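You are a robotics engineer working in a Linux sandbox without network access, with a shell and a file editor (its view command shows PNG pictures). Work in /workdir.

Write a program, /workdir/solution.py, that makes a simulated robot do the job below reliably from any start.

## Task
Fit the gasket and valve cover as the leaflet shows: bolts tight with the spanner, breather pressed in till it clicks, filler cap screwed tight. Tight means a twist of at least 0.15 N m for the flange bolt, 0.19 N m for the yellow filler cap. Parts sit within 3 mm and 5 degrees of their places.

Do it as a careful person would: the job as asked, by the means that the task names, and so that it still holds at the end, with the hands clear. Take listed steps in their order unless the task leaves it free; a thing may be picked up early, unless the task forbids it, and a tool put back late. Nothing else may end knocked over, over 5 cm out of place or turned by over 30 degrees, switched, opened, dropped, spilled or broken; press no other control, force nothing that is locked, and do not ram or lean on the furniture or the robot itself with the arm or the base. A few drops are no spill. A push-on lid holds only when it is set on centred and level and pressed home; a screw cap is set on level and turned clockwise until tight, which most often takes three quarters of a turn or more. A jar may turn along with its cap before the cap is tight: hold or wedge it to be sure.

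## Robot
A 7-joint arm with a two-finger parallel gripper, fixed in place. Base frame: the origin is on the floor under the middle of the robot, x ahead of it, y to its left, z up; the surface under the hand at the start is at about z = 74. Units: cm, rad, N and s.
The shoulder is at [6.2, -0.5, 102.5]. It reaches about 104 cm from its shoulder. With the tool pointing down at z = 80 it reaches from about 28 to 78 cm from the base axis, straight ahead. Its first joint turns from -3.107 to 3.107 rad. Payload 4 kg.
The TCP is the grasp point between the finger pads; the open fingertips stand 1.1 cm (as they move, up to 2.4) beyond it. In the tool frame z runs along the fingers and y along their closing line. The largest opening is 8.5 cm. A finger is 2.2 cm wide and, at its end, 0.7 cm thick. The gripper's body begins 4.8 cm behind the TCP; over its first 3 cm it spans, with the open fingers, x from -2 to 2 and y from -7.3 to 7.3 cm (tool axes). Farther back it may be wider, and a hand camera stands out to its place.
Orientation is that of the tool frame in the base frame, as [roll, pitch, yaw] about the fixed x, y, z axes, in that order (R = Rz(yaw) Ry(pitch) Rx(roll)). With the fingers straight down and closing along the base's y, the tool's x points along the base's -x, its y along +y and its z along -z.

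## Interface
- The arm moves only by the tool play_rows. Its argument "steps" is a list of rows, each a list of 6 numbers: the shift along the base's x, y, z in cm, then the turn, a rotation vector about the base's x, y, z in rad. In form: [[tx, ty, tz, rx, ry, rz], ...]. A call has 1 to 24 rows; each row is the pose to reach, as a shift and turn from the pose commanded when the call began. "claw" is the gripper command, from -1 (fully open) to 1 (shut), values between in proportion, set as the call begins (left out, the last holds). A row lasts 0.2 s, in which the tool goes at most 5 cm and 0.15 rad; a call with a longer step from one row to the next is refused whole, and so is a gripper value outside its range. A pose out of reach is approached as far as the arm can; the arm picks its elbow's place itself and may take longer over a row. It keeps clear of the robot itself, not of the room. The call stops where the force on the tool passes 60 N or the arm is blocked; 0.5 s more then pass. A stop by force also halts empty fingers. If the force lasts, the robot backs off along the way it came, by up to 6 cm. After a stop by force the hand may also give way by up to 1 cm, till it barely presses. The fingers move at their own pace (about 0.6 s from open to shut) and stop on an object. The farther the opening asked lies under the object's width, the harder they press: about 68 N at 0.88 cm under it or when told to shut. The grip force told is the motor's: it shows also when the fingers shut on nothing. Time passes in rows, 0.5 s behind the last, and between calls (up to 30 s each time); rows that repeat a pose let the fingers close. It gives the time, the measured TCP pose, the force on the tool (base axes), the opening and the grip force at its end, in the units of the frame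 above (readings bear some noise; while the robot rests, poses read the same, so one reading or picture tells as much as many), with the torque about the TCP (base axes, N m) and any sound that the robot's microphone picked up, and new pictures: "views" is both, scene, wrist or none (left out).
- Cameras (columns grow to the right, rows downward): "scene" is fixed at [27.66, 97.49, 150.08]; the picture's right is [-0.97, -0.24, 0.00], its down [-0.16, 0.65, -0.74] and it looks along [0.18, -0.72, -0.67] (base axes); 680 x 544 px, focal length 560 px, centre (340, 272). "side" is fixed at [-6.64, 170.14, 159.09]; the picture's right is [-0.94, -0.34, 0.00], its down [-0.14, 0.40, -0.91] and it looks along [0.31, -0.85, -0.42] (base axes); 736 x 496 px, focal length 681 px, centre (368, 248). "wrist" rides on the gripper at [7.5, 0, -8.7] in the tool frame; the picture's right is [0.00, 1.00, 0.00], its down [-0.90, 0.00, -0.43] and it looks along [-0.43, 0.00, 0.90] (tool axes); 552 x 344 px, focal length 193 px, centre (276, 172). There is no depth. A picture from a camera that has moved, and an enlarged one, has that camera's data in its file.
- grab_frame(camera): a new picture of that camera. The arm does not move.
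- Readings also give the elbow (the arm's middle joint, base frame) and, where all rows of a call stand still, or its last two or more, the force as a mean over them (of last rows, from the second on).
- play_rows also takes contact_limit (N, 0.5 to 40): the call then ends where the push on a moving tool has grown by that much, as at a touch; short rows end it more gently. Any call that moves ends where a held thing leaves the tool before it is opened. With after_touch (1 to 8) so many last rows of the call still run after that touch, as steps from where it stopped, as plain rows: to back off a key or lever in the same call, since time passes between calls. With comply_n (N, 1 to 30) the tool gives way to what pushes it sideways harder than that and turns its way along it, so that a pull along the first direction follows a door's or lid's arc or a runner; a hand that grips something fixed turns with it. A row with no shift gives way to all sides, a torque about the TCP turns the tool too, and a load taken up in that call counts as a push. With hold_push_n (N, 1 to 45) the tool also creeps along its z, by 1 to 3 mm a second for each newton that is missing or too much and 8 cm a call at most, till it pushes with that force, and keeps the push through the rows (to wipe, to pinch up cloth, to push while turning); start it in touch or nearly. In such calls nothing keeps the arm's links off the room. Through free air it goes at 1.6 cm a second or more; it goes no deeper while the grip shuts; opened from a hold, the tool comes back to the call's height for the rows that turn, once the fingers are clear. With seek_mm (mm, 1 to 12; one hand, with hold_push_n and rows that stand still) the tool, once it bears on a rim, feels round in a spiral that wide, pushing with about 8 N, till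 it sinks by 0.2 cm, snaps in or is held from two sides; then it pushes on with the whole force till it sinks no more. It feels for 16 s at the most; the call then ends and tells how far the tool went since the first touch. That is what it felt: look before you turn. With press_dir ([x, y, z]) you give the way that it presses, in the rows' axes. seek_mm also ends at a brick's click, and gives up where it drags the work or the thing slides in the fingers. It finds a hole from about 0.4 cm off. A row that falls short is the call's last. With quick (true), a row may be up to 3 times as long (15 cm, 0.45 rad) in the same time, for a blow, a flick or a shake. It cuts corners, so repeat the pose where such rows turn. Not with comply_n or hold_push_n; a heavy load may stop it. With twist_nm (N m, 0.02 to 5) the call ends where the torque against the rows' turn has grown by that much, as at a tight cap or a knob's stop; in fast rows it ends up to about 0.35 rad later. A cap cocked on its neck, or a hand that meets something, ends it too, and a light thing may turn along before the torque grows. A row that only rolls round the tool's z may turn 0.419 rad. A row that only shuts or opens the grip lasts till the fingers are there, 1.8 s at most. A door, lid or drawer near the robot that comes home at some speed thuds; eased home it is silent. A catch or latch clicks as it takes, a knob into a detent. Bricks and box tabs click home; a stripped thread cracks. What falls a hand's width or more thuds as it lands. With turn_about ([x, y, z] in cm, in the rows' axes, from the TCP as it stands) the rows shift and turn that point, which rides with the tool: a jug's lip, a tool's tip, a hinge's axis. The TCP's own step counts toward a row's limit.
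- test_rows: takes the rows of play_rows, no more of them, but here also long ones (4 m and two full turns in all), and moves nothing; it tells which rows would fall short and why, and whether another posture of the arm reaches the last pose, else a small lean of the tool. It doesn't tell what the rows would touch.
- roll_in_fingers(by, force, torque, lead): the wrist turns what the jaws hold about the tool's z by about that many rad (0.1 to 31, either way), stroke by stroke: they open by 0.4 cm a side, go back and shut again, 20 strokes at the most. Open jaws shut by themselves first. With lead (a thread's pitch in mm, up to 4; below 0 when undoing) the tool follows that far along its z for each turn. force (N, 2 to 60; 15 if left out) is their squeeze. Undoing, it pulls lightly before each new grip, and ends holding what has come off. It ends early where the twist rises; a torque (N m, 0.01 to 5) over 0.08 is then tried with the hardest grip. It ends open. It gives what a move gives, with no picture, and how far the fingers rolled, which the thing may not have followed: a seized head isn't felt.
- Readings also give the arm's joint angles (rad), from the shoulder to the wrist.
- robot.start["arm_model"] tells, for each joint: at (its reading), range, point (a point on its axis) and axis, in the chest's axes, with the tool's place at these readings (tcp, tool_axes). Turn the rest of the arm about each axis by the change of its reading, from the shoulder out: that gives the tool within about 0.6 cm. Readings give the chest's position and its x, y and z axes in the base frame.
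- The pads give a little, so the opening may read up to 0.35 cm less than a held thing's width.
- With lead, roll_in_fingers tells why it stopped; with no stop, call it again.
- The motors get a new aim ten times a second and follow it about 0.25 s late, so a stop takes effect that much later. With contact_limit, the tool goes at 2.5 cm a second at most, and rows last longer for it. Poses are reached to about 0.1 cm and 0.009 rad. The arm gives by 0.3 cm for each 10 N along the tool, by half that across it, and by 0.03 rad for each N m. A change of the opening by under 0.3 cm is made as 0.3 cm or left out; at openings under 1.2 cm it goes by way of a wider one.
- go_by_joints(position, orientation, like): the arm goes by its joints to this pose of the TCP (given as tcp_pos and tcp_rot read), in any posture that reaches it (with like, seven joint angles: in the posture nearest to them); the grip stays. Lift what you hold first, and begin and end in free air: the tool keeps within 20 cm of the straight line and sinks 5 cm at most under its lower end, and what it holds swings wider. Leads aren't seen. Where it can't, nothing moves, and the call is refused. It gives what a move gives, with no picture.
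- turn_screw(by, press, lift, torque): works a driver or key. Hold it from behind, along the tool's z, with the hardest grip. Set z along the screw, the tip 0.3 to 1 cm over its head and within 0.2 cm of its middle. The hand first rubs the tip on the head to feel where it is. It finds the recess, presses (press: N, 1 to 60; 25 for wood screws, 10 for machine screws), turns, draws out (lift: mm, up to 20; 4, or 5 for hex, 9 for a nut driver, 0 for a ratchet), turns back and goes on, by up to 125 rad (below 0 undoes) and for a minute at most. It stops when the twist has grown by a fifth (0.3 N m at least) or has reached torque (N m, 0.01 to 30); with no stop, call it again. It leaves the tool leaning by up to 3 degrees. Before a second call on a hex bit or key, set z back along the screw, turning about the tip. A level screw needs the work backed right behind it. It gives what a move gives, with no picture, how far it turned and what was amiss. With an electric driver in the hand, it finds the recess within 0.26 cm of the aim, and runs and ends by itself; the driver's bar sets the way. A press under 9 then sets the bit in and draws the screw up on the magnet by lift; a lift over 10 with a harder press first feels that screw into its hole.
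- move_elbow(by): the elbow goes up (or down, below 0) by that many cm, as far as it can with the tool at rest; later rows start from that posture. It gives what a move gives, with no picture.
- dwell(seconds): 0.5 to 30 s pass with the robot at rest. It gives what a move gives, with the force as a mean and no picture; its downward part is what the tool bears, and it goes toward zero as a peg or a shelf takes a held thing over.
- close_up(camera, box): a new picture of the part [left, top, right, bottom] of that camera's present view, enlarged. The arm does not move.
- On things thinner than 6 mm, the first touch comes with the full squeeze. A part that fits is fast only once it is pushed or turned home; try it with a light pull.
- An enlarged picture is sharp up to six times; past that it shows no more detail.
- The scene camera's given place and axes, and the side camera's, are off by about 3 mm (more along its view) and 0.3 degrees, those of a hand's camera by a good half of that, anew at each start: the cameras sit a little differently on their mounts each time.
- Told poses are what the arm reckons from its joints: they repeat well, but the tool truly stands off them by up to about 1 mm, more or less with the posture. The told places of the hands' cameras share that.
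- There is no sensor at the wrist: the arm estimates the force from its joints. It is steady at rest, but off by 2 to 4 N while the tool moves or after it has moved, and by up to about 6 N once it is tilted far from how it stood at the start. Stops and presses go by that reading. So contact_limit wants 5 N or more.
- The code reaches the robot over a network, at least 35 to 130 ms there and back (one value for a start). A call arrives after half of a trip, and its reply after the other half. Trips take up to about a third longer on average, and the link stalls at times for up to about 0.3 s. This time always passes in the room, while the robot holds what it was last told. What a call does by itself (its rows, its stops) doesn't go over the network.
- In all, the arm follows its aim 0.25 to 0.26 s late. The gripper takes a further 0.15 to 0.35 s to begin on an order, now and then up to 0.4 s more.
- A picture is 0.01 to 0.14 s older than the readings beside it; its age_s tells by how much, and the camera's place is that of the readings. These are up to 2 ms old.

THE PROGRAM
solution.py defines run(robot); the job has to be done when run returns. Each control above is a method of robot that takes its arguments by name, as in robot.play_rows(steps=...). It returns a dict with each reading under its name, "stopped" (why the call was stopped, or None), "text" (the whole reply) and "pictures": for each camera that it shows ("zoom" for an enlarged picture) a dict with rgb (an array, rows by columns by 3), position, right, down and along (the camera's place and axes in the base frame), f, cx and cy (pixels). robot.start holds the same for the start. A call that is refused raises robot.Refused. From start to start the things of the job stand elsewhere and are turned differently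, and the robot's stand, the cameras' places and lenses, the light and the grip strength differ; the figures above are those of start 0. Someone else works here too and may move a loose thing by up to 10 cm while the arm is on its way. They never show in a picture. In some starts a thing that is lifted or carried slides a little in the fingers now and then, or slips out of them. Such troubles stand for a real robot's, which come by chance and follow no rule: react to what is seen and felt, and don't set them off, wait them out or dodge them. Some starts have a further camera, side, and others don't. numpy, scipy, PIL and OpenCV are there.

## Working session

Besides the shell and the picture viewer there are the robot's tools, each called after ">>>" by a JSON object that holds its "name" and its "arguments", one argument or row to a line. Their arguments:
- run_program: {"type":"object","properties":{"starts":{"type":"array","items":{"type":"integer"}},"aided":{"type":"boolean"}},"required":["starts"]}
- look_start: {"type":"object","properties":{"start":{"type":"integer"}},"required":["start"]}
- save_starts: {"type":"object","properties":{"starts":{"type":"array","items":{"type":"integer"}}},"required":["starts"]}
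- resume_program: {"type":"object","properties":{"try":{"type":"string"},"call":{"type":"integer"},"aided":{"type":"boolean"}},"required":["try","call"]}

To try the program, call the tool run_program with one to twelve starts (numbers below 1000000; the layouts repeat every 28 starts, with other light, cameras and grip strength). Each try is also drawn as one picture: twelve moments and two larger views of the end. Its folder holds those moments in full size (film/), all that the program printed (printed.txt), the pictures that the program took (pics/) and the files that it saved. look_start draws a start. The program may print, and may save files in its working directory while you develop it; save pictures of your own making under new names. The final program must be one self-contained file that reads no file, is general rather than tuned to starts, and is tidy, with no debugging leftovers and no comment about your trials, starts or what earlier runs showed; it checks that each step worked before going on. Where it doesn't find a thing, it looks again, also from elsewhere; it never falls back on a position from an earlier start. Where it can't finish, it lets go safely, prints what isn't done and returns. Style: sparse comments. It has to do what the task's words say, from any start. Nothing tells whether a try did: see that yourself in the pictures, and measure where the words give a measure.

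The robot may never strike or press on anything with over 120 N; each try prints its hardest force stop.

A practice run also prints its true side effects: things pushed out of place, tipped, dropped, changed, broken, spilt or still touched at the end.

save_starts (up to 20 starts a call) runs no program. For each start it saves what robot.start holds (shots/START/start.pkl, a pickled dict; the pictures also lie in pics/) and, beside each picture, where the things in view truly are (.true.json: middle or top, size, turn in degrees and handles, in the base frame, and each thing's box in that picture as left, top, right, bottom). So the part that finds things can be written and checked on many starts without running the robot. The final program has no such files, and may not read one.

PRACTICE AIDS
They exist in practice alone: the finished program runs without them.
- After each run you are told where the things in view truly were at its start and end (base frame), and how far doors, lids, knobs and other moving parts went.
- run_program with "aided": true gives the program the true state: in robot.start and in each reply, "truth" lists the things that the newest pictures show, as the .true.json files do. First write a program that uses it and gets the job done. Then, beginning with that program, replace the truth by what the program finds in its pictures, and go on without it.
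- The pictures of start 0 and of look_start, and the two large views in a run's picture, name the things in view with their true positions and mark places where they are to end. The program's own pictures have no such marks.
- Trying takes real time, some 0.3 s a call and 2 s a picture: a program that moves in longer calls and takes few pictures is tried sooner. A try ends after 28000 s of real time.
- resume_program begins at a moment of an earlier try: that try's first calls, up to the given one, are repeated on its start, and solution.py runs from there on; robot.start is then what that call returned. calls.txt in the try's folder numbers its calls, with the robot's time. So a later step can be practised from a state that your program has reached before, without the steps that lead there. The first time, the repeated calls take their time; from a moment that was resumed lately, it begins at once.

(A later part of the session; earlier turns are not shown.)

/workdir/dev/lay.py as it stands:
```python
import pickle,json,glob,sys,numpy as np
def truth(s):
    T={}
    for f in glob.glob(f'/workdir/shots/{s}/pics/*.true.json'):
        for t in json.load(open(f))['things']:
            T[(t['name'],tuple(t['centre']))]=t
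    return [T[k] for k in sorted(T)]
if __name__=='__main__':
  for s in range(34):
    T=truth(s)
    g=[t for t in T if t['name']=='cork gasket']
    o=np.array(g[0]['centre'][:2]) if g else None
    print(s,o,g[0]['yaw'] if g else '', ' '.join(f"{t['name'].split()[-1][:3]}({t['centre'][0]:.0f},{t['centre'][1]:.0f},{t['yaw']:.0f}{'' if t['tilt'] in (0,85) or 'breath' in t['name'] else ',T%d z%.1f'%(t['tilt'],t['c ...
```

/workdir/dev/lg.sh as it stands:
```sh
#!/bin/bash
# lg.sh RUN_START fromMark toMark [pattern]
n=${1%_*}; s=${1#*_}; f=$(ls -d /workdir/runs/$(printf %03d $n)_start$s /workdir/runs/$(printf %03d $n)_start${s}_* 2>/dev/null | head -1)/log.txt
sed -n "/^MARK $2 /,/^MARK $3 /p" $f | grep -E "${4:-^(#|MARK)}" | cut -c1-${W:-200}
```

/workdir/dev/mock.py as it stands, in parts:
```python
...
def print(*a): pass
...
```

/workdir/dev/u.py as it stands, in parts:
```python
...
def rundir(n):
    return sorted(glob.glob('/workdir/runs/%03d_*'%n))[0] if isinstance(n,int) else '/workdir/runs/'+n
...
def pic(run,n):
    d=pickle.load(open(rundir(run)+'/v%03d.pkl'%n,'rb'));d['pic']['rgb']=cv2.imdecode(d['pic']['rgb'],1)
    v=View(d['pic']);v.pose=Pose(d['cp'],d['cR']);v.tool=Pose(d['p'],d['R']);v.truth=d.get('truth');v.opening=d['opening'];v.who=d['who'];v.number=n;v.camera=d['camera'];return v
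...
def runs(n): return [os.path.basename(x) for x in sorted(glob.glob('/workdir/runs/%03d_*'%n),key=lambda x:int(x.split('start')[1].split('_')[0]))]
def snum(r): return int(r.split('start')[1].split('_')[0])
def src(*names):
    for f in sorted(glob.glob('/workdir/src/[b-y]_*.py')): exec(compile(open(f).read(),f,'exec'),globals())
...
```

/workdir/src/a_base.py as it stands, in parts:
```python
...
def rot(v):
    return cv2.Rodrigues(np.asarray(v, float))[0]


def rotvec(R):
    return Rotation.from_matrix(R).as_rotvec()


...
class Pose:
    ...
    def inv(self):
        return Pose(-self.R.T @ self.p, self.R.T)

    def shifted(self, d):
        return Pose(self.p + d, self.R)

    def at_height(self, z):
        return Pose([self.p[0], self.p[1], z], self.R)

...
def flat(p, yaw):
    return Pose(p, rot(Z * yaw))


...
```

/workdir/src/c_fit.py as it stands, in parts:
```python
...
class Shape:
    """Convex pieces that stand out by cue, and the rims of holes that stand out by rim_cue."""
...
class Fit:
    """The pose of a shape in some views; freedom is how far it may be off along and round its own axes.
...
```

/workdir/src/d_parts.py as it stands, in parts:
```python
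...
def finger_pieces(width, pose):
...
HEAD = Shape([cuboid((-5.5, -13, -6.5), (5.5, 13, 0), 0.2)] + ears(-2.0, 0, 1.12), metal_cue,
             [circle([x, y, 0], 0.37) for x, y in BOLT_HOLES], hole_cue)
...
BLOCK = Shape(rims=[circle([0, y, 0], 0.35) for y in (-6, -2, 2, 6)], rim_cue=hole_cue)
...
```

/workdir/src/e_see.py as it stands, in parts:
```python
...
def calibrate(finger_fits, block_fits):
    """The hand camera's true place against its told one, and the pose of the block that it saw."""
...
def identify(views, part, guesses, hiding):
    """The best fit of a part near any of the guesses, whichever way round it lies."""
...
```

```bash
cd /workdir && cat src/z_dev.py && cat dev/pv.py && cat dev/st.py && W=150 dev/lg.sh 29_66 1 99999 'cap' | tail -12
```

```text
# DEV-ONLY SECTION
import pickle, inspect, time
DEV = dict(n=0, truth=None, log=None)
STD = ('clock','tcp_pos','tcp_rot','ft_force','torque','opening','finger_force','joint angles','elbow','chest position','chest axes',"joints allow a turn about the tool's z of")
def dev_log(*a):
    if DEV['log'] is None: DEV['log'] = open('log.txt', 'w')
    builtins.print(*a, file=DEV['log'], flush=True)
def dev_picture(reply, view, camera):
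    DEV['n'] += 1
    who = [f.function for f in inspect.stack(0)[2:6]]
    view.number = DEV['n']
    pic = dict(reply['pictures']['zoom']); pic['rgb'] = cv2.imencode('.png', view.rgb)[1]
    pickle.dump(dict(pic=pic, p=view.tool.p, R=view.tool.R, cp=view.pose.p, cR=view.pose.R, truth=reply.get('truth'), opening=view.opening, who=who, camera=camera), open('v%03d.pkl' % DEV['n'], 'wb'))
    dev_log('PIC', DEV['n'], camera, who)
class DevRobot:
    def __init__(self, robot):
        self.r = robot; self.Refused = robot.Refused; self.n = 0
        s = dict(robot.start)
        if 'arm_model' not in s or s.get('clock', 1) > 0:
            s = dict(robot.dwell(seconds=0.5)); s['pictures'] = {}
            for k in ('wrist', 'scene', 'side'):
                s['pictures'][k] = robot.grab_frame(camera=k)['pictures'][k]
            self.n = 4
        self.start = s; DEV['rng'] = np.random.default_rng(int(abs(sum(s['pictures']['scene']['position'])) * 1000) + SEED)
    def __getattr__(self, name):
        def f(**kw):
            job = DEV.get('job'); part = job and job.hand.part
            if name == 'go_by_joints' and part and INJECT.get(part.name, 0) > DEV['rng'].random():
                INJECT[part.name] *= INJECT.get('decay', 0)
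                t = min(DEV['rng'].uniform(0.1, 1.15), 1); q = job.arm.q + t * (np.array(kw['like']) - job.arm.q); P = forward(q)[2]
                try: self.r.go_by_joints(position=P.p.tolist(), orientation=Rotation.from_matrix(P.R).as_euler('xyz').tolist(), like=q.tolist()); self.n += 1
                except self.Refused: pass
                self.r.play_rows(steps=[[0] * 6] * 4, claw=float(max(1 - 2 * (job.arm.opening + DEV['rng'].uniform(0.8, 2.5)) / 8.5, -1)))
                r = dict(self.r.play_rows(steps=[[0] * 6] * 4, claw=1.0)); self.n += 1
                r['stopped'] = 'INJECTED: the held thing left the tool'; r['text'] += '\n' + r['stopped']
                dev_log('# INJECT', part.name, round(t, 2))
            else: r = getattr(self.r, name)(**kw)
            self.n += 1
            if r.get('truth'): DEV['truth'] = r['truth']
            if 'tcp_pos' in r:
                k = {a: round(b, 2) if isinstance(b, float) else b for a, b in kw.items() if a not in ('steps', 'like', 'position', 'orientation')}
                extra = [l for l in r['text'].split('\n') if l.split(':')[0] not in STD and l != r['stopped'] and not l.startswith('stops so')]
                who = [x.function for x in inspect.stack(0)[1:7] if x.function not in ('play', 'line', 'call', 'shift', 'run', '<module>')][:2]
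                DEV['line'] = ' '.join(map(str, (self.n, r['clock'], name[:4], k, r['tcp_pos'], r['tcp_rot'], 'F', r['ft_force'], 'T', r['torque'], 'o', r['opening'], r['finger_force'], (r['stopped'] or '').split('; the commanded')[0], extra or '')))
                dev_log(DEV['line'], '/'.join(who), 'q', r['joint angles'])
            return r
        return f
def say(*a):
    a = [np.round(x, 2).tolist() if isinstance(x, (np.ndarray, float)) else '<%s %s>' % (np.round(x.p, 2).tolist(), np.round(np.degrees(rotvec(x.R)), 1).tolist()) if isinstance(x, Pose) else x for x in a]
    dev_log('#', *a)
def last(tag=''): dev_log('#', DEV['line'])
def tru(name): return [t for t in DEV['truth'] or [] if name in t['name']]

def dev_fit(fit, views):
    import os
    DEV['f'] = DEV.get('f', 0) + 1
    rec = [(getattr(e.view, 'number', 0), e.view.project(fit.pose(e.points)).astype(np.float32), e.found.astype(np.float32), e.weight.astype(np.float32)) for e in fit.edges]
    pickle.dump((rec, fit.quality, fit.pose.p, fit.pose.R), open('fits.pkl', 'ab'))
def tru(name): return [(t['centre'], t['yaw'], t['tilt']) for t in DEV['truth'] or [] if name in t['name']]

def dev_err(part, pose, frame=None):
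    c = pose(part.shape.middle * ([1, 0, 0] if part is spanner else 1)); T = tru(part.name)
    if not T: return part.name[:3] + '?'
    t = min(T, key=lambda t: np.linalg.norm(t[0] - c)); d = np.array(t[0]) - c
    if frame: d = d @ frame.R
    return '%s(%d,%d,%d;%d)' % (part.name[:3], *np.round(d * 10), t[2])
def dev_enc(x):
    if isinstance(x, Pose): return ('POSE', x.p.tolist(), x.R.tolist())
    if isinstance(x, Part): return ('PART', PARTS.index(x))
    if isinstance(x, Hold): return [('HOLD', i, HOLDS[p].index(x)) for i, p in enumerate(PARTS) if x in HOLDS[p]][0]
    if isinstance(x, np.ndarray): return ('ARR', x.tolist())
    if isinstance(x, dict): return {dev_enc(k): dev_enc(v) for k, v in x.items() if not isinstance(v, (Arm, Bench, View, Hand))}
    if isinstance(x, Likeness): return ('LIKE', dev_enc(vars(x)))
    if isinstance(x, list): return [dev_enc(v) for v in x]
    if isinstance(x, np.generic): return x.item()
    return x if isinstance(x, (int, float, str, set, tuple)) else None
def dev_dec(x):
    if isinstance(x, tuple) and x and x[0] == 'LIKE': o = Likeness.__new__(Likeness); vars(o).update(dev_dec(x[1])); return o
    if isinstance(x, tuple) and x and x[0] == 'POSE': return Pose(x[1], x[2])
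    if isinstance(x, tuple) and x and x[0] == 'PART': return PARTS[x[1]]
    if isinstance(x, tuple) and x and x[0] == 'HOLD': return HOLDS[PARTS[x[1]]][x[2]]
    if isinstance(x, tuple) and x and x[0] == 'ARR': return np.array(x[1])
    if isinstance(x, dict): return {dev_dec(k): dev_dec(v) for k, v in x.items()}
    if isinstance(x, list): return [dev_dec(v) for v in x]
    return x
def dev_mark(job, name):
    dev_log('MARK', name, job.arm.robot.n, DEV.get('name'), 'cpu %.0f' % time.process_time())
    open('state_%s.txt' % name, 'w').write(repr(dev_enc(dict(step=DEV.get('step'), n=job.arm.robot.n, arm=dict(correction=job.arm.correction, gain=job.arm.gain, aim=job.arm.aim), bench=vars(job.bench), hand=vars(job.hand), job=vars(job)))))
STATE = None
INJECT = {}
SEED = 0
STOP = 99
def dev_steps(job, steps):
    DEV['job'], DEV['troubles'], first = job, [], 0
    if STATE:
        s = dev_dec(STATE); first = s['step']
        for o, k in ((job.arm, 'arm'), (job.bench, 'bench'), (job.hand, 'hand'), (job, 'job')): vars(o).update({a: b for a, b in s[k].items() if b is not None})
        job.arm.robot.n += s['n']
    def wrapped(i, name, step):
        def f():
            again = DEV.get('step') == i
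            DEV['step'], DEV['name'], DEV['again'] = i, name, DEV['again'] + 'r' if again else ''
            dev_mark(job, str(i) + DEV['again']); step()
        return name, f
    return [wrapped(i, *s) for i, s in enumerate(steps)][first:STOP]
def dev_trouble(name, trouble):
    dev_log('# TROUBLE', name, trouble); DEV['troubles'].append('%d %s' % (DEV['step'], str(trouble)[:60]))
import builtins
def print(*a): dev_log('PRINT', *a)
def dev_end(steps):
    builtins.print('FAILED at ' + steps[0] if steps else 'DONE', '; '.join(DEV['troubles']))
    dev_log('# END', 'FAILED at ' + steps[0] if steps else 'DONE')
# usage: pv.py RUN n1 n2 a-b ... [-c cols] [-k scale] [-raw]
exec(open('/workdir/dev/u.py').read())
a=sys.argv[1:];cols=3;k=1.0;raw=False
if '-c' in a: i=a.index('-c');cols=int(a[i+1]);del a[i:i+2]
if '-k' in a: i=a.index('-k');k=float(a[i+1]);del a[i:i+2]
if '-raw' in a: a.remove('-raw');raw=True
ims=[];run=None
for t in a:
    if '_' in t:
        n,s=t.split('_');run=os.path.basename(glob.glob('/workdir/runs/%03d_start%s'%(int(n),s))[0] if glob.glob('/workdir/runs/%03d_start%s'%(int(n),s)) else glob.glob('/workdir/runs/%03d_*'%int(n))[0]);F={}
        try:
            f=open(rundir(run)+'/fits.pkl','rb')
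            while True:
                rec,q,p,R=pickle.load(f)
                for m in {r[0] for r in rec}: F[m]=([r for r in rec if r[0]==m],q)
        except (EOFError,FileNotFoundError): pass
        N=len(glob.glob(rundir(run)+'/v[0-9]*.pkl'))
        continue
    ns=range(N-int(t[1:])+1,N+1) if t[0]=='L' else range(int(t.split('-')[0]),int(t.split('-')[-1])+1)
    for n in ns:
        v=pic(run,n);kk=k*552/v.rgb.shape[1] if v.rgb.shape[0]<400 else k*344/v.rgb.shape[0]*1.28
        im=cv2.resize(v.rgb,None,fx=kk,fy=kk,interpolation=cv2.INTER_CUBIC if kk>=1 else cv2.INTER_AREA);q=''
        if n in F and not raw:
            q='%.2f'%F[n][1]
            for _,P,Q,W in F[n][0]:
                for p,qq,w in zip(P,Q,W):
                    good=w>.2 and np.linalg.norm(p-qq)<2
                    cv2.circle(im,tuple(np.round(((p+.5)*kk-.5)*16).astype(int).tolist()),12,(0,255,0) if good else (255,0,0),-1,cv2.LINE_AA,4)
        h=int(344*k);o=max(0,(im.shape[0]-h)//2);im=im[o:o+h]
        ims.append(lab(im,'%s #%d %s %s'%(run[9:],n,[w for w in v.who if w not in('tiles','<listcomp>')][0],q)))
show(ims,cols)
import sys; ARG=sys.argv[1:]
__name__='x';exec(open('/workdir/dev/mock.py').read())
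_z=open('/workdir/src/z_dev.py').read(); exec(_z[_z.index('def dev_dec'):_z.index('def dev_mark')])
def state(run,mark='stuck'):
    n,s=run.split('_');j=make(int(s)%28);S=dev_dec(eval(open('/workdir/runs/%03d_start%s/state_%s.txt'%(int(n),s,mark)).read()))
    for o,k in ((j.bench,'bench'),(j.hand,'hand'),(j,'job')): vars(o).update({a:b for a,b in S[k].items() if b is not None})
    return j
# measure filler cap 3 0.45 0.37 fil(1,1,-2;0)
# search filler cap 3 0.1 <[54.58, 42.03, 76.73] [18.0, -77.8, -126.2]> fil(-8,32,-18;0)
# measure filler cap 1 0.07 0.0 fil(-8,35,-22;0)
# measure filler cap 2 0.05 0.0 fil(-10,33,-16;0)
# measure filler cap 3 0.47 0.37 fil(1,0,-1;0)
# search filler cap 3 0.09 <[54.53, 39.82, 77.75] [7.8, 6.2, 38.2]> fil(-18,68,-37;0)
# search filler cap 3 0.08 <[53.55, 46.98, 74.43] [32.1, 2.2, -117.8]> fil(1,-1,-2;0)
# search filler cap 3 0.0 <[51.16, 16.5, 80.6] [-9.6, -32.2, -95.3]> fil(22,292,-64;0)
PRINT drill filler cap (spanner): the filler cap was not found
# TROUBLE drill filler cap (spanner) the filler cap was not found
MARK 20 3083 drill filler cap (spanner) cpu 1520
PRINT Not done: drill spanner (spanner), drill breather (spanner), drill filler cap (spanner)
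```

```bash
cd /workdir && grep -n "PIC 53[6-9]\|PIC 54[0-2]\|measure filler" runs/029_start66/log.txt | head -12 | cut -c1-140; python3 dev/pv.py 29_66 538-540 -c 3
```

```text
2694:PIC 536 wrist ['search', 'locate', 'locate', 'take']
2697:PIC 537 wrist ['search', 'locate', 'locate', 'take']
2707:PIC 538 wrist ['pictures', 'measure', 'locate', 'locate']
2708:# measure filler cap 1 1.0 0.0 fil(1,1,-5;0)
2711:PIC 539 wrist ['pictures', 'measure', 'locate', 'locate']
2712:# measure filler cap 2 0.52 0.0 fil(1,1,-2;0)
2715:PIC 540 wrist ['pictures', 'measure', 'locate', 'locate']
2716:# measure filler cap 3 0.48 0.37 fil(1,1,-2;0)
2718:PIC 541 wrist ['search', 'locate', 'locate', 'take']
2720:PIC 542 wrist ['search', 'locate', 'locate', 'take']
2727:# measure filler cap 1 0.98 0.0 fil(1,1,-6;0)
2731:# measure filler cap 2 0.5 0.0 fil(1,1,-2;0)
```

View /workdir/dev/v.png

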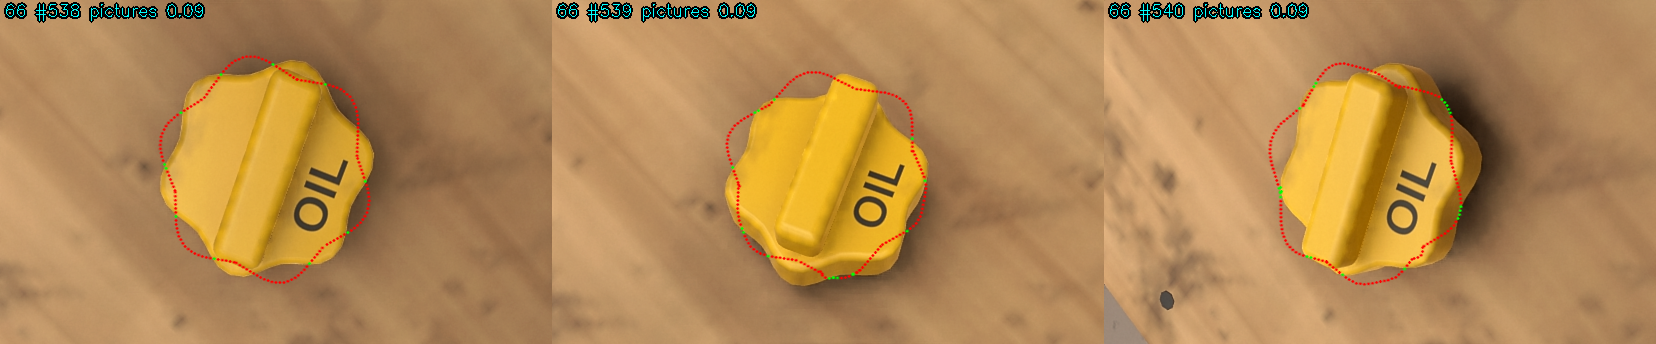

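```bash
cd /workdir && cat dev/u.py | head -60; cat > /tmp/t1.py <<'E'
exec(open('/workdir/dev/u.py').read()); src()
vs=[pic('029_start66',n) for n in (538,539,540)]
t=[t for t in vs[0].truth if 'cap' in t['name']][0];print(t)
g=flat(np.r_[t['centre'][:2],74],np.radians(t['yaw']))
for k in ([0],[1],[2],[0,1],[0,2],[1,2],[0,1,2]):
    f=identify([vs[i] for i in k],cap,[g],[]);print(k,round(f.quality,2),f.pose.p.round(2),np.degrees(rotvec(f.pose.R)).round(1))
for v in vs: print(v.pose.p.round(1),(v.told.inv()*v.pose).p.round(2),np.degrees(rotvec((v.told.inv()*v.pose).R)).round(2))
E
python3 /tmp/t1.py; grep "^cal\|# head" runs/029_start66/log.txt | cut -c1-220
```

```text
import sys,pickle,glob,json,os
sys.path.insert(0,'/workdir/dev')
exec(open('/workdir/src/a_base.py').read())
from mont import mont
np.set_printoptions(precision=3,suppress=True,linewidth=170)
def rundir(n):
    return sorted(glob.glob('/workdir/runs/%03d_*'%n))[0] if isinstance(n,int) else '/workdir/runs/'+n
def load(run,name):
    f=glob.glob(rundir(run)+f'/**/{name}.pkl',recursive=True)[0]
    d=pickle.load(open(f,'rb'));v=View(d['pic']);v.tool=Pose(d['p'],d['R']);v.truth=d.get('truth');v.d=d;return v
def grid(v,frame,half,step,tick=1):
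    im,_=v.plan(frame,half,step);im=im.copy()
    h,w=im.shape[:2]
    o=im.copy()
    for k in np.arange(-int(half[0]/tick),int(half[0]/tick)+1)*tick:
        x=int(round(w//2+k/step));cv2.line(o,(x,0),(x,h),(0,255,255),1);cv2.putText(im,'%g'%k,(x+2,12),0,.4,(0,255,255),1)
    for k in np.arange(-int(half[1]/tick),int(half[1]/tick)+1)*tick:
        y=int(round(h//2+k/step));cv2.line(o,(0,y),(w,y),(0,255,255),1);cv2.putText(im,'%g'%k,(2,y-2),0,.4,(0,255,255),1)
    return cv2.addWeighted(im,.8,o,.2,0)
def show(ims,cols=2,path='/workdir/dev/v.png'): mont(ims,cols,path)
def tri(obs):
    A=np.zeros((3,3));b=np.zeros(3)
    for v,uv in obs:
        d=v.ray(np.array(uv,float));M=np.eye(3)-np.outer(d,d);A+=M;b+=M@v.pose.p
    P=np.linalg.solve(A,b)
    return P,[np.round(v.project(P)-uv,1) for v,uv in obs]
from lay import truth
def start(s): return pickle.load(open(f'/workdir/shots/{s}/start.pkl','rb'))
def true_head(s):
    g=[t for t in truth(s%28) if t['name']=='cork gasket'][0]
    yaw=np.radians(round((g['yaw']+90)/45)*45)
    c=np.array(g['centre']);
    if s%28==15: c=np.array([66,-10.5,0])
    return flat(flat([c[0],c[1],81.8],yaw)([1,30.5,0]),yaw)
TOP=lambda p,a=0: Pose(p,rot(Z*a)@np.array([[0,1,0],[1,0,0],[0,0,-1.]]))
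def pic(run,n):
    d=pickle.load(open(rundir(run)+'/v%03d.pkl'%n,'rb'));d['pic']['rgb']=cv2.imdecode(d['pic']['rgb'],1)
    v=View(d['pic']);v.pose=Pose(d['cp'],d['cR']);v.tool=Pose(d['p'],d['R']);v.truth=d.get('truth');v.opening=d['opening'];v.who=d['who'];v.number=n;v.camera=d['camera'];return v
def tagged(run,tag):
    return [pic(run,int(l.split()[2])) for l in open(rundir(run)+'/log.txt') if l.startswith('TAG') and l.split()[1] in tag.split()]
def allpics(run):
    return [pic(run,int(os.path.basename(f)[1:4])) for f in sorted(glob.glob(rundir(run)+'/v[0-9]*.pkl'))]
def lab(im,t):
    im=np.ascontiguousarray(im).copy();cv2.putText(im,str(t),(4,16),0,.55,(0,0,0),3);cv2.putText(im,str(t),(4,16),0,.55,(0,255,255),1);return im
def runs(n): return [os.path.basename(x) for x in sorted(glob.glob('/workdir/runs/%03d_*'%n),key=lambda x:int(x.split('start')[1].split('_')[0]))]
def snum(r): return int(r.split('start')[1].split('_')[0])
def src(*names):
    for f in sorted(glob.glob('/workdir/src/[b-y]_*.py')): exec(compile(open(f).read(),f,'exec'),globals())
def dev_fit(*a): pass
def dev_log(*a): pass
def say(*a): print(*[np.round(x,3) if isinstance(x,(np.ndarray,float)) else x for x in a])
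def draw(fits,v=None,k=2):
    if not isinstance(fits,list): fits=[fits]
    v=v or fits[0].edges[0].view
    im=cv2.resize(v.rgb,None,fx=k,fy=k,interpolation=cv2.INTER_CUBIC)
    for f in fits:
      for e in f.edges:
        if e.view is not v: continue
        for p,q,w in zip(v.project(f.pose(e.points)),e.found,e.weight):
            good=w>.25 and np.linalg.norm(p-q)<1.5
{'name': 'yellow filler cap', 'centre': [52.3, 49.0, 75.7], 'size': [5.2, 4.7, 3.4], 'yaw': 26.0, 'tilt': 0, 'foot_top_z': [74.0, 77.4]}
[0] 1.0 [52.26 48.9  74.52] [   1.1   -0.5 -154. ]
[1] 0.99 [52.1  48.74 74.5 ] [   0.8    0.1 -154.1]
[2] 0.94 [52.42 48.78 74.5 ] [  -0.1    1.4 -154.2]
[0, 1] 0.52 [52.2  48.86 74.23] [  -0.4   -0.3 -153.9]
[0, 2] 0.63 [52.36 48.72 74.48] [   3.5   -9.1 -154.3]
[1, 2] 0.48 [52.23 48.9  74.19] [   0.6    0.8 -153.8]
[0, 1, 2] 0.47 [52.22 48.88 74.21] [   0.2    0.3 -154. ]
[52.4 48.7 95.7] [0.04 0.06 0.09] [ 0.29 -0.1  -0.13]
[46.2 42.6 94.2] [0.04 0.06 0.09] [ 0.29 -0.1  -0.13]
[59.2 42.3 93.5] [0.04 0.06 0.09] [ 0.29 -0.1  -0.13]
cal 0.33905579399141633 1.0 1.0 1.0
# head <[67.08, 15.08, 81.8] [0.0, 0.0, 0.0]> 0.43 corr <[0.04, 0.06, 0.09] [0.3, -0.1, -0.1]> block <[-17.6, -0.08, -5.01] [-0.0, 0.0, 0.1]>
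```

```bash
cd /workdir && for d in runs/02[2-9]_*; do echo $(basename $d) $(grep "^cal" $d/log.txt | head -1| awk '{printf "%.2f %.2f",$2,$3}') $(grep "# head" $d/log.txt | head -1 | sed 's/.*]> \(0\.[0-9]*\|1.0\) corr/\1 corr/' | tr -d ',<>' ); done | awk 'NF>3' | cut -c1-130 | sort -t_ -k2 -u
```

```text
024_start0 0.54 0.96 0.91 corr [-0.02 0.02 0.5] [0.0 -0.0 -0.1] block [-17.52 -0.05 -5.5] [0.0 0.0 0.0]
022_start0 0.58 1.00 0.9 corr [-0.02 0.04 0.5] [0.0 -0.0 -0.1] block [-17.52 -0.04 -5.48] [-0.0 0.0 -0.0]
025_start1 0.52 1.00 0.95 corr [0.04 -0.02 -0.13] [0.0 0.0 -0.0] block [-17.53 -0.02 -5.58] [0.0 0.0 0.0]
022_start1 0.53 1.00 0.94 corr [0.05 -0.02 -0.15] [0.0 -0.0 -0.1] block [-17.53 -0.03 -5.56] [0.0 0.0 0.0]
024_start10 0.58 1.00 0.89 corr [0.08 -0.2 0.08] [0.0 0.0 0.0] block [-17.52 0.05 -5.65] [-0.0 0.0 0.0]
024_start11 0.63 1.00 0.95 corr [-0.11 0.13 0.41] [0.1 -0.0 0.0] block [-17.52 -0.03 -5.56] [-0.0 0.0 0.1]
024_start12 0.59 0.93 0.84 corr [0.08 -0.01 0.46] [-0.1 -0.1 -0.1] block [-17.52 -0.0 -5.64] [0.0 0.0 -0.0]
024_start13 0.63 1.00 0.75 corr [-0.16 0.02 0.26] [-0.1 -0.0 -0.0] block [-17.53 -0.17 -5.6] [0.0 0.0 0.1]
024_start14 0.65 1.00 0.88 corr [0.08 -0.2 0.25] [0.2 0.1 0.1] block [-17.49 -0.03 -5.56] [-0.0 0.0 -0.0]
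025_start15 0.61 1.00 0.88 corr [0.14 -0.16 0.1] [-0.1 -0.0 -0.1] block [-17.49 0.01 -5.61] [-0.0 0.0 -0.1]
024_start16 0.62 1.00 0.93 corr [-0.05 0.01 0.39] [0.1 0.1 0.0] block [-17.56 -0.03 -5.53] [0.0 -0.0 0.0]
024_start17 0.48 1.00 0.91 corr [0.05 -0.1 0.12] [0.1 -0.0 0.0] block [-17.51 0.07 -5.62] [-0.0 0.0 -0.0]
025_start18 0.56 1.00 0.87 corr [0.2 0.07 0.35] [0.0 0.1 0.1] block [-17.5 0.02 -5.59] [-0.0 0.0 -0.0]
025_start19 0.66 0.98 0.95 corr [-0.09 -0.09 0.03] [0.1 0.0 0.0] block [-17.53 0.02 -5.6] [-0.0 0.0 -0.0]
027_start19 0.68 0.98 0.88 corr [-0.09 -0.09 0.0] [0.0 0.0 0.0] block [-17.49 -0.02 -5.57] [-0.0 0.0 0.0]
026_start19 0.68 1.00 0.63 corr [-0.1 -0.09 0.01] [0.0 0.0 0.1] block [-17.49 -0.01 -5.57] [-0.0 0.0 0.0]
022_start2 0.65 1.00 0.91 corr [-0.21 -0.01 0.2] [0.0 -0.1 -0.0] block [-17.5 -0.01 -5.6] [0.0 0.0 -0.0]
024_start2 0.65 1.00 0.92 corr [-0.24 -0.01 0.21] [0.0 -0.1 0.0] block [-17.5 -0.02 -5.6] [-0.0 0.0 0.0]
025_start20 0.47 1.00 0.92 corr [0.03 -0.07 0.19] [0.1 0.1 0.1] block [-17.53 -0.0 -5.53] [0.0 0.0 0.0]
025_start21 0.68 1.00 0.92 corr [0.16 0.05 -0.14] [-0.0 0.0 -0.0] block [-17.5 -0.07 -5.6] [0.0 0.0 0.0]
025_start22 0.66 0.98 0.9 corr [-0.06 0.01 0.29] [0.1 -0.0 0.1] block [-17.52 -0.01 -5.62] [0.0 0.0 -0.0]
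025_start23 0.64 1.00 0.93 corr [-0.05 -0.14 -0.27] [-0.1 -0.0 0.1] block [-17.53 -0.01 -5.56] [0.0 0.0 -0.0]
025_start24 0.61 1.00 0.94 corr [0.07 -0.2 0.29] [-0.1 0.1 0.0] block [-17.51 0.0 -5.6] [0.0 0.0 -0.0]
022_start25 0.59 1.00 0.87 corr [0.12 0.02 0.06] [0.1 -0.1 -0.1] block [-17.51 0.01 -5.62] [-0.0 0.0 -0.0]
026_start25 0.61 1.00 0.62 corr [0.12 0.0 0.05] [0.1 -0.1 -0.1] block [-17.49 0.03 -5.62] [-0.0 0.0 -0.0]
026_start26 0.66 1.00 0.49 corr [0.16 -0.05 -0.26] [-0.1 0.1 0.0] block [-17.55 -0.05 -5.61] [-0.0 0.0 0.0]
027_start27 0.55 0.89 0.87 corr [-0.08 0.05 0.31] [0.2 -0.1 -0.1] block [-17.49 0.02 -5.5] [-0.0 -0.0 -0.0]
026_start27 0.55 0.95 0.65 corr [-0.06 0.04 0.33] [0.2 -0.1 -0.1] block [-17.48 0.03 -5.52] [-0.0 -0.0 0.0]
027_start28 0.60 1.00 0.86 corr [-0.02 0.15 0.28] [0.1 -0.0 0.0] block [-17.49 0.01 -5.54] [-0.0 0.0 0.0]
026_start3 0.48 0.95 0.51 corr [0.06 0.08 0.02] [0.2 -0.0 0.0] block [-17.55 0.01 -5.59] [0.0 0.0 -0.0]
022_start3 0.49 0.95 0.89 corr [0.08 0.07 0.01] [0.1 -0.0 -0.0] block [-17.49 -0.06 -5.59] [-0.0 0.0 -0.0]
025_start3 0.49 1.00 0.86 corr [0.08 0.06 0.02] [0.1 -0.0 -0.0] block [-17.5 -0.08 -5.61] [-0.0 0.0 -0.0]
027_start35 0.60 0.98 0.82 corr [0.04 -0.01 -0.38] [-0.1 0.1 0.2] block [-17.45 -0.03 -5.62] [-0.0 0.0 -0.0]
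027_start4 0.59 1.00 0.77 corr [-0.01 -0.06 0.15] [0.1 0.0 -0.0] block [-17.51 -0.04 -5.59] [0.0 0.0 -0.0]
026_start4 0.60 1.00 0.57 corr [-0.0 -0.07 0.15] [0.1 0.0 -0.0] block [-17.51 -0.04 -5.61] [0.0 0.0 0.0]
024_start4 0.60 1.00 0.89 corr [-0.0 -0.07 0.16] [0.1 0.0 -0.0] block [-17.51 -0.03 -5.61] [0.0 0.0 -0.0]
022_start4 0.60 1.00 0.92 corr [-0.01 -0.07 0.14] [0.1 0.0 -0.0] block [-17.51 -0.02 -5.6] [0.0 0.0 0.0]
027_start41 0.55 0.96 0.82 corr [0.03 -0.02 0.35] [-0.1 0.0 0.0] block [-17.51 -0.0 -5.56] [-0.0 0.0 0.0]
027_start42 0.67 0.93 0.88 corr [0.17 -0.1 0.03] [0.2 -0.0 -0.1] block [-17.52 -0.05 -5.6] [0.0 0.0 0.0]
027_start44 0.68 1.00 0.86 corr [-0.04 -0.11 0.06] [0.2 0.1 0.1] block [-17.48 0.01 -5.64] [-0.0 -0.0 -0.0]
027_start46 0.62 1.00 0.85 corr [-0.04 -0.05 0.25] [0.2 -0.3 -0.3] block [-17.52 -0.03 -5.53] [0.0 0.0 0.0]
027_start49 0.59 0.98 0.88 corr [0.02 0.18 0.09] [-0.1 -0.0 -0.0] block [-17.5 -0.08 -5.54] [0.0 0.0 -0.0]
022_start5 0.59 1.00 0.89 corr [-0.21 0.13 0.05] [0.1 0.1 0.2] block [-17.52 -0.02 -5.51] [-0.0 0.0 0.1]
026_start5 0.60 1.00 0.4 corr [-0.21 0.11 0.08] [0.1 0.1 0.2] block [-17.51 0.04 -5.54] [-0.0 0.0 -0.0]
024_start5 0.60 1.00 0.9 corr [-0.24 0.13 0.06] [0.1 0.2 0.2] block [-17.52 -0.0 -5.52] [-0.0 0.0 0.0]
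027_start50 0.64 1.00 0.85 corr [-0.18 -0.06 -0.03] [-0.1 -0.1 -0.0] block [-17.5 -0.0 -5.68] [-0.0 0.0 0.0]
029_start56 0.58 1.00 0.88 corr [0.19 -0.14 -0.24] [-0.1 0.0 -0.0] block [-17.49 0.04 -5.64] [-0.0 0.0 -0.0]
029_start57 0.59 1.00 0.86 corr [0.18 0.01 0.17] [0.0 0.0 -0.1] block [-17.52 0.05 -5.58] [-0.0 0.0 0.0]
029_start58 0.67 0.96 0.83 corr [-0.16 -0.03 -0.14] [-0.1 0.1 0.2] block [-17.49 0.01 -5.57] [-0.0 0.0 -0.0]
022_start6 0.47 0.88 0.95 corr [0.18 -0.0 0.19] [-0.1 0.3 0.3] block [-17.58 0.05 -5.58] [0.0 -0.0 0.0]
025_start6 0.47 0.96 0.95 corr [0.18 0.02 0.16] [-0.1 0.3 0.2] block [-17.59 0.05 -5.55] [0.0 0.0 0.0]
029_start63 0.58 1.00 0.85 corr [0.09 -0.07 0.15] [-0.1 -0.0 -0.1] block [-17.51 0.03 -5.58] [-0.0 0.0 0.0]
029_start64 0.69 1.00 0.83 corr [-0.12 0.12 0.47] [0.0 0.0 0.0] block [-17.51 -0.02 -5.52] [0.0 0.0 -0.0]
029_start66 0.34 1.00 0.43 corr [0.04 0.06 0.09] [0.3 -0.1 -0.1] block [-17.6 -0.08 -5.01] [-0.0 0.0 0.1]
029_start68 0.59 1.00 0.87 corr [0.16 0.17 -0.08] [0.1 -0.2 -0.3] block [-17.5 0.01 -5.63] [0.0 0.0 0.0]
025_start7 0.64 1.00 0.87 corr [-0.08 -0.1 0.57] [0.0 -0.1 -0.1] block [-17.57 0.05 -5.53] [-0.0 0.0 0.0]
022_start7 0.65 1.00 0.86 corr [-0.07 -0.1 0.57] [0.0 -0.1 -0.1] block [-17.55 0.04 -5.53] [-0.0 0.0 -0.0]
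029_start70 0.69 1.00 0.88 corr [-0.05 -0.03 0.16] [0.3 -0.0 0.1] block [-17.51 0.03 -5.55] [-0.0 0.0 -0.0]
029_start72 0.66 1.00 0.86 corr [0.03 -0.12 -0.22] [-0.2 0.1 0.1] block [-17.5 -0.02 -5.66] [-0.0 -0.0 0.0]
029_start74 0.52 0.98 0.85 corr [-0.05 -0.16 0.15] [-0.0 0.0 0.1] block [-17.52 0.06 -5.52] [-0.0 0.0 -0.0]
029_start77 0.61 0.95 0.87 corr [-0.01 0.06 0.18] [0.1 0.1 0.1] block [-17.52 -0.02 -5.64] [0.0 0.0 0.0]
029_start79 0.63 1.00 0.86 corr [-0.0 -0.21 0.09] [0.0 0.0 0.0] block [-17.51 -0.02 -5.64] [-0.0 0.0 -0.0]
024_start8 0.65 1.00 0.91 corr [0.18 -0.16 0.02] [-0.1 0.0 0.0] block [-17.51 0.05 -5.63] [-0.0 0.0 0.0]
022_start9 0.60 0.84 0.93 corr [0.1 0.05 0.62] [-0.1 -0.0 -0.1] block [-17.52 -0.03 -5.63] [0.0 0.0 0.0]
027_start9 0.60 0.98 0.82 corr [0.13 0.07 0.59] [-0.1 -0.1 -0.1] block [-17.5 -0.03 -5.58] [-0.0 0.0 -0.0]
026_start9 0.61 0.84 0.5 corr [0.11 0.06 0.62] [-0.1 -0.1 -0.1] block [-17.49 -0.03 -5.62] [-0.0 0.0 0.0]
```

```bash
cd /workdir && grep "PIC" runs/029_start66/log.txt | head -10 | cut -c1-80; python3 dev/pv.py 29_66 4 5 8 29_57 4 5 8 -c 3
```

```text
PIC 1 scene ['find_head', 'f', 'attempt', 'run']
PIC 2 wrist ['find_head', 'f', 'attempt', 'run']
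PIC 3 wrist ['find_head', 'f', 'attempt', 'run']
PIC 4 wrist ['find_head', 'f', 'attempt', 'run']
PIC 5 wrist ['find_head', 'f', 'attempt', 'run']
PIC 6 wrist ['find_head', 'f', 'attempt', 'run']
PIC 7 wrist ['find_head', 'f', 'attempt', 'run']
PIC 8 wrist ['ear_views', 'find_head', 'f', 'attempt']
PIC 9 wrist ['ear_views', 'find_head', 'f', 'attempt']
PIC 10 wrist ['ear_views', 'find_head', 'f', 'attempt']
```

View /workdir/dev/v.png

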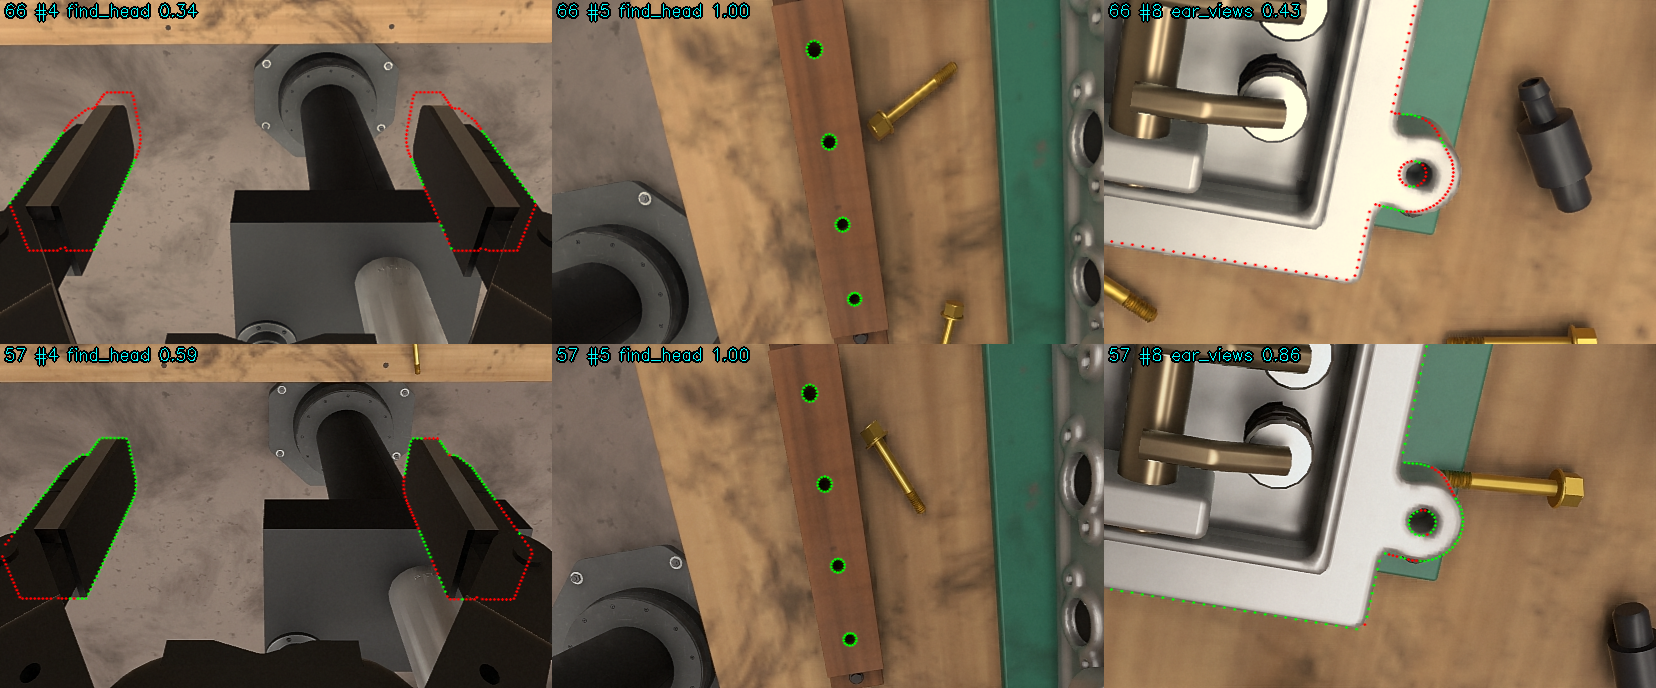

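```bash
cd /workdir && cat > /tmp/t2.py <<'E'
exec(open('/workdir/dev/u.py').read()); src()
seen=set()
for r in runs(29)+runs(27)+runs(26)+runs(25)+runs(24):
    if snum(r) in seen or not os.path.exists(rundir(r)+'/v015.pkl'): continue
    v=pic(r,4)
    if v.who[0]!='find_head': continue
    seen.add(snum(r))
    pads = Shape([finger_pieces(v.opening, Pose())[k] for k in (0, 1, 4, 5)], finger_cue)
    fs=[Fit([v],pads,v.tool.shifted(d*v.pose.R[:,2]),[0.3]*3+[0.005]*3,0.4) for d in (-0.8,-0.4,0,0.4)]
    l=[l for l in open(rundir(r)+'/log.txt') if l.startswith('# head')][0]
    import re
    nums=[float(x) for x in re.findall(r'-?\d+\.?\d*',l)]
    head=Pose(nums[:3],rot(np.radians(nums[3:6])))
    block=head.at_height(74)*Pose([-17.5,0,2.2])
    fits=[Fit([pic(r,n)],BLOCK,block,(1,1,0.3,0,0,0.05),0.7) for n in (5,6,7)]
    f=max(fs,key=lambda f:f.quality)
    c,b=calibrate([f],fits)
    vs=[pic(r,n) for n in range(8,16)]; vs=[w for w in vs if w.who[0]=='ear_views']
    for w in vs: w.pose=w.told*c
    h=Fit(vs,HEAD,head,(1,1,0,0,0,0.05),0.8,finest=0.15) if vs else None
    print(r[9:],[round(float(f.quality),2) for f in fs],c.p.round(2),np.array(nums[7:10]),round(b.p[2]-76.2,2),h and round(h.quality,2))
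E
python3 /tmp/t2.py
```

```text
56 [0.16, 0.57, 0.58, 0.57] [ 0.19 -0.14 -0.24] [ 0.19 -0.14 -0.24] -0.04 0.88
57 [0.29, 0.59, 0.59, 0.58] [0.18 0.01 0.17] [0.18 0.01 0.17] 0.02 0.86
58 [0.4, 0.66, 0.67, 0.67] [-0.16 -0.03 -0.14] [-0.16 -0.03 -0.14] 0.03 0.83
63 [0.57, 0.58, 0.58, 0.58] [ 0.09 -0.07  0.15] [ 0.09 -0.07  0.15] 0.02 0.85
64 [0.69, 0.7, 0.69, 0.22] [-0.12  0.12  0.47] [-0.12  0.12  0.47] 0.08 0.84
66 [0.63, 0.64, 0.34, 0.29] [ 0.05 -0.23  0.63] [0.04 0.06 0.09] -0.01 0.87
68 [0.32, 0.57, 0.59, 0.59] [ 0.16  0.17 -0.08] [ 0.16  0.17 -0.08] -0.02 0.87
70 [0.68, 0.69, 0.69, 0.71] [-0.05 -0.03  0.15] [-0.05 -0.03  0.16] 0.06 0.88
72 [0.36, 0.66, 0.66, 0.66] [ 0.03 -0.12 -0.22] [ 0.03 -0.12 -0.22] -0.06 0.86
74 [0.54, 0.53, 0.52, 0.52] [-0.05 -0.17  0.16] [-0.05 -0.16  0.15] 0.06 0.84
77 [0.62, 0.62, 0.61, 0.61] [-0.01  0.06  0.19] [-0.01  0.06  0.18] -0.04 0.87
79 [0.63, 0.63, 0.63, 0.63] [-0.   -0.21  0.09] [-0.   -0.21  0.09] -0.04 0.86
4 [0.6, 0.6, 0.59, 0.59] [-0.   -0.06  0.15] [-0.01 -0.06  0.15] 0.0 0.78
9 [0.6, 0.61, 0.6, 0.13] [0.13 0.06 0.59] [0.13 0.07 0.59] 0.01 0.82
19 [0.68, 0.68, 0.68, 0.69] [-0.09 -0.09  0.  ] [-0.09 -0.09  0.  ] 0.03 0.88
27 [0.54, 0.55, 0.55, 0.55] [-0.08  0.05  0.31] [-0.08  0.05  0.31] 0.1 0.87
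28 [0.59, 0.6, 0.6, 0.6] [-0.02  0.15  0.28] [-0.02  0.15  0.28] 0.06 0.86
35 [0.16, 0.38, 0.6, 0.6] [ 0.04 -0.01 -0.39] [ 0.04 -0.01 -0.38] -0.01 0.83
41 [0.53, 0.54, 0.55, 0.55] [ 0.03 -0.02  0.35] [ 0.03 -0.02  0.35] 0.04 0.82
42 [0.67, 0.67, 0.67, 0.66] [ 0.17 -0.1   0.03] [ 0.17 -0.1   0.03] 0.0 0.88
44 [0.68, 0.68, 0.68, 0.69] [-0.04 -0.11  0.06] [-0.04 -0.11  0.06] -0.04 0.86
46 [0.63, 0.63, 0.62, 0.41] [-0.04 -0.05  0.26] [-0.04 -0.05  0.25] 0.06 0.86
49 [0.58, 0.6, 0.59, 0.61] [0.02 0.19 0.08] [0.02 0.18 0.09] 0.07 0.87
50 [0.63, 0.64, 0.64, 0.64] [-0.18 -0.06 -0.03] [-0.18 -0.06 -0.03] -0.08 0.84
3 [0.3, 0.48, 0.48, 0.48] [0.06 0.08 0.02] [0.06 0.08 0.02] 0.01 0.76
5 [0.59, 0.59, 0.6, 0.28] [-0.21  0.11  0.08] [-0.21  0.11  0.08] 0.06 0.76
25 [0.61, 0.6, 0.61, 0.6] [0.12 0.   0.06] [0.12 0.   0.05] -0.03 0.83
26 [0.18, 0.64, 0.66, 0.65] [ 0.16 -0.05 -0.26] [ 0.16 -0.05 -0.26] -0.01 0.87
1 [0.27, 0.52, 0.52, 0.53] [ 0.04 -0.02 -0.13] [ 0.04 -0.02 -0.13] 0.02 None
6 [0.47, 0.46, 0.47, 0.48] [0.19 0.02 0.15] [0.18 0.02 0.16] 0.06 None
7 [0.63, 0.65, 0.64, 0.29] [-0.08 -0.11  0.58] [-0.08 -0.1   0.57] 0.07 None
15 [0.62, 0.63, 0.61, 0.61] [ 0.14 -0.17  0.11] [ 0.14 -0.16  0.1 ] -0.02 None
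18 [0.54, 0.56, 0.56, 0.29] [0.2  0.07 0.35] [0.2  0.07 0.35] 0.01 None
20 [0.47, 0.47, 0.47, 0.32] [ 0.03 -0.07  0.2 ] [ 0.03 -0.07  0.19] 0.06 None
21 [0.23, 0.68, 0.68, 0.67] [ 0.16  0.05 -0.14] [ 0.16  0.05 -0.14] -0.0 None
22 [0.66, 0.67, 0.66, 0.66] [-0.06  0.01  0.28] [-0.06  0.01  0.29] -0.02 None
23 [0.33, 0.65, 0.64, 0.64] [-0.05 -0.14 -0.27] [-0.05 -0.14 -0.27] 0.04 None
24 [0.62, 0.62, 0.61, 0.41] [ 0.07 -0.21  0.3 ] [ 0.07 -0.2   0.29] -0.01 None
0 [0.55, 0.54, 0.54, 0.29] [-0.03  0.02  0.5 ] [-0.02  0.02  0.5 ] 0.1 None
2 [0.65, 0.65, 0.65, 0.23] [-0.24 -0.01  0.21] [-0.24 -0.01  0.21] -0.0 None
8 [0.66, 0.65, 0.65, 0.66] [ 0.18 -0.16  0.02] [ 0.18 -0.16  0.02] -0.03 None
10 [0.58, 0.58, 0.58, 0.58] [ 0.08 -0.2   0.09] [ 0.08 -0.2   0.08] -0.05 None
11 [0.62, 0.63, 0.63, 0.25] [-0.11  0.13  0.41] [-0.11  0.13  0.41] 0.03 None
12 [0.58, 0.59, 0.59, 0.34] [ 0.08 -0.01  0.46] [ 0.08 -0.01  0.46] -0.04 None
13 [0.62, 0.63, 0.63, 0.27] [-0.16  0.02  0.26] [-0.16  0.02  0.26] -0.0 None
14 [0.67, 0.66, 0.65, 0.43] [ 0.08 -0.2   0.25] [ 0.08 -0.2   0.25] 0.03 None
16 [0.62, 0.63, 0.62, 0.39] [-0.06  0.    0.39] [-0.05  0.01  0.39] 0.07 None
17 [0.47, 0.47, 0.48, 0.48] [ 0.05 -0.1   0.12] [ 0.05 -0.1   0.12] -0.02 None
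```

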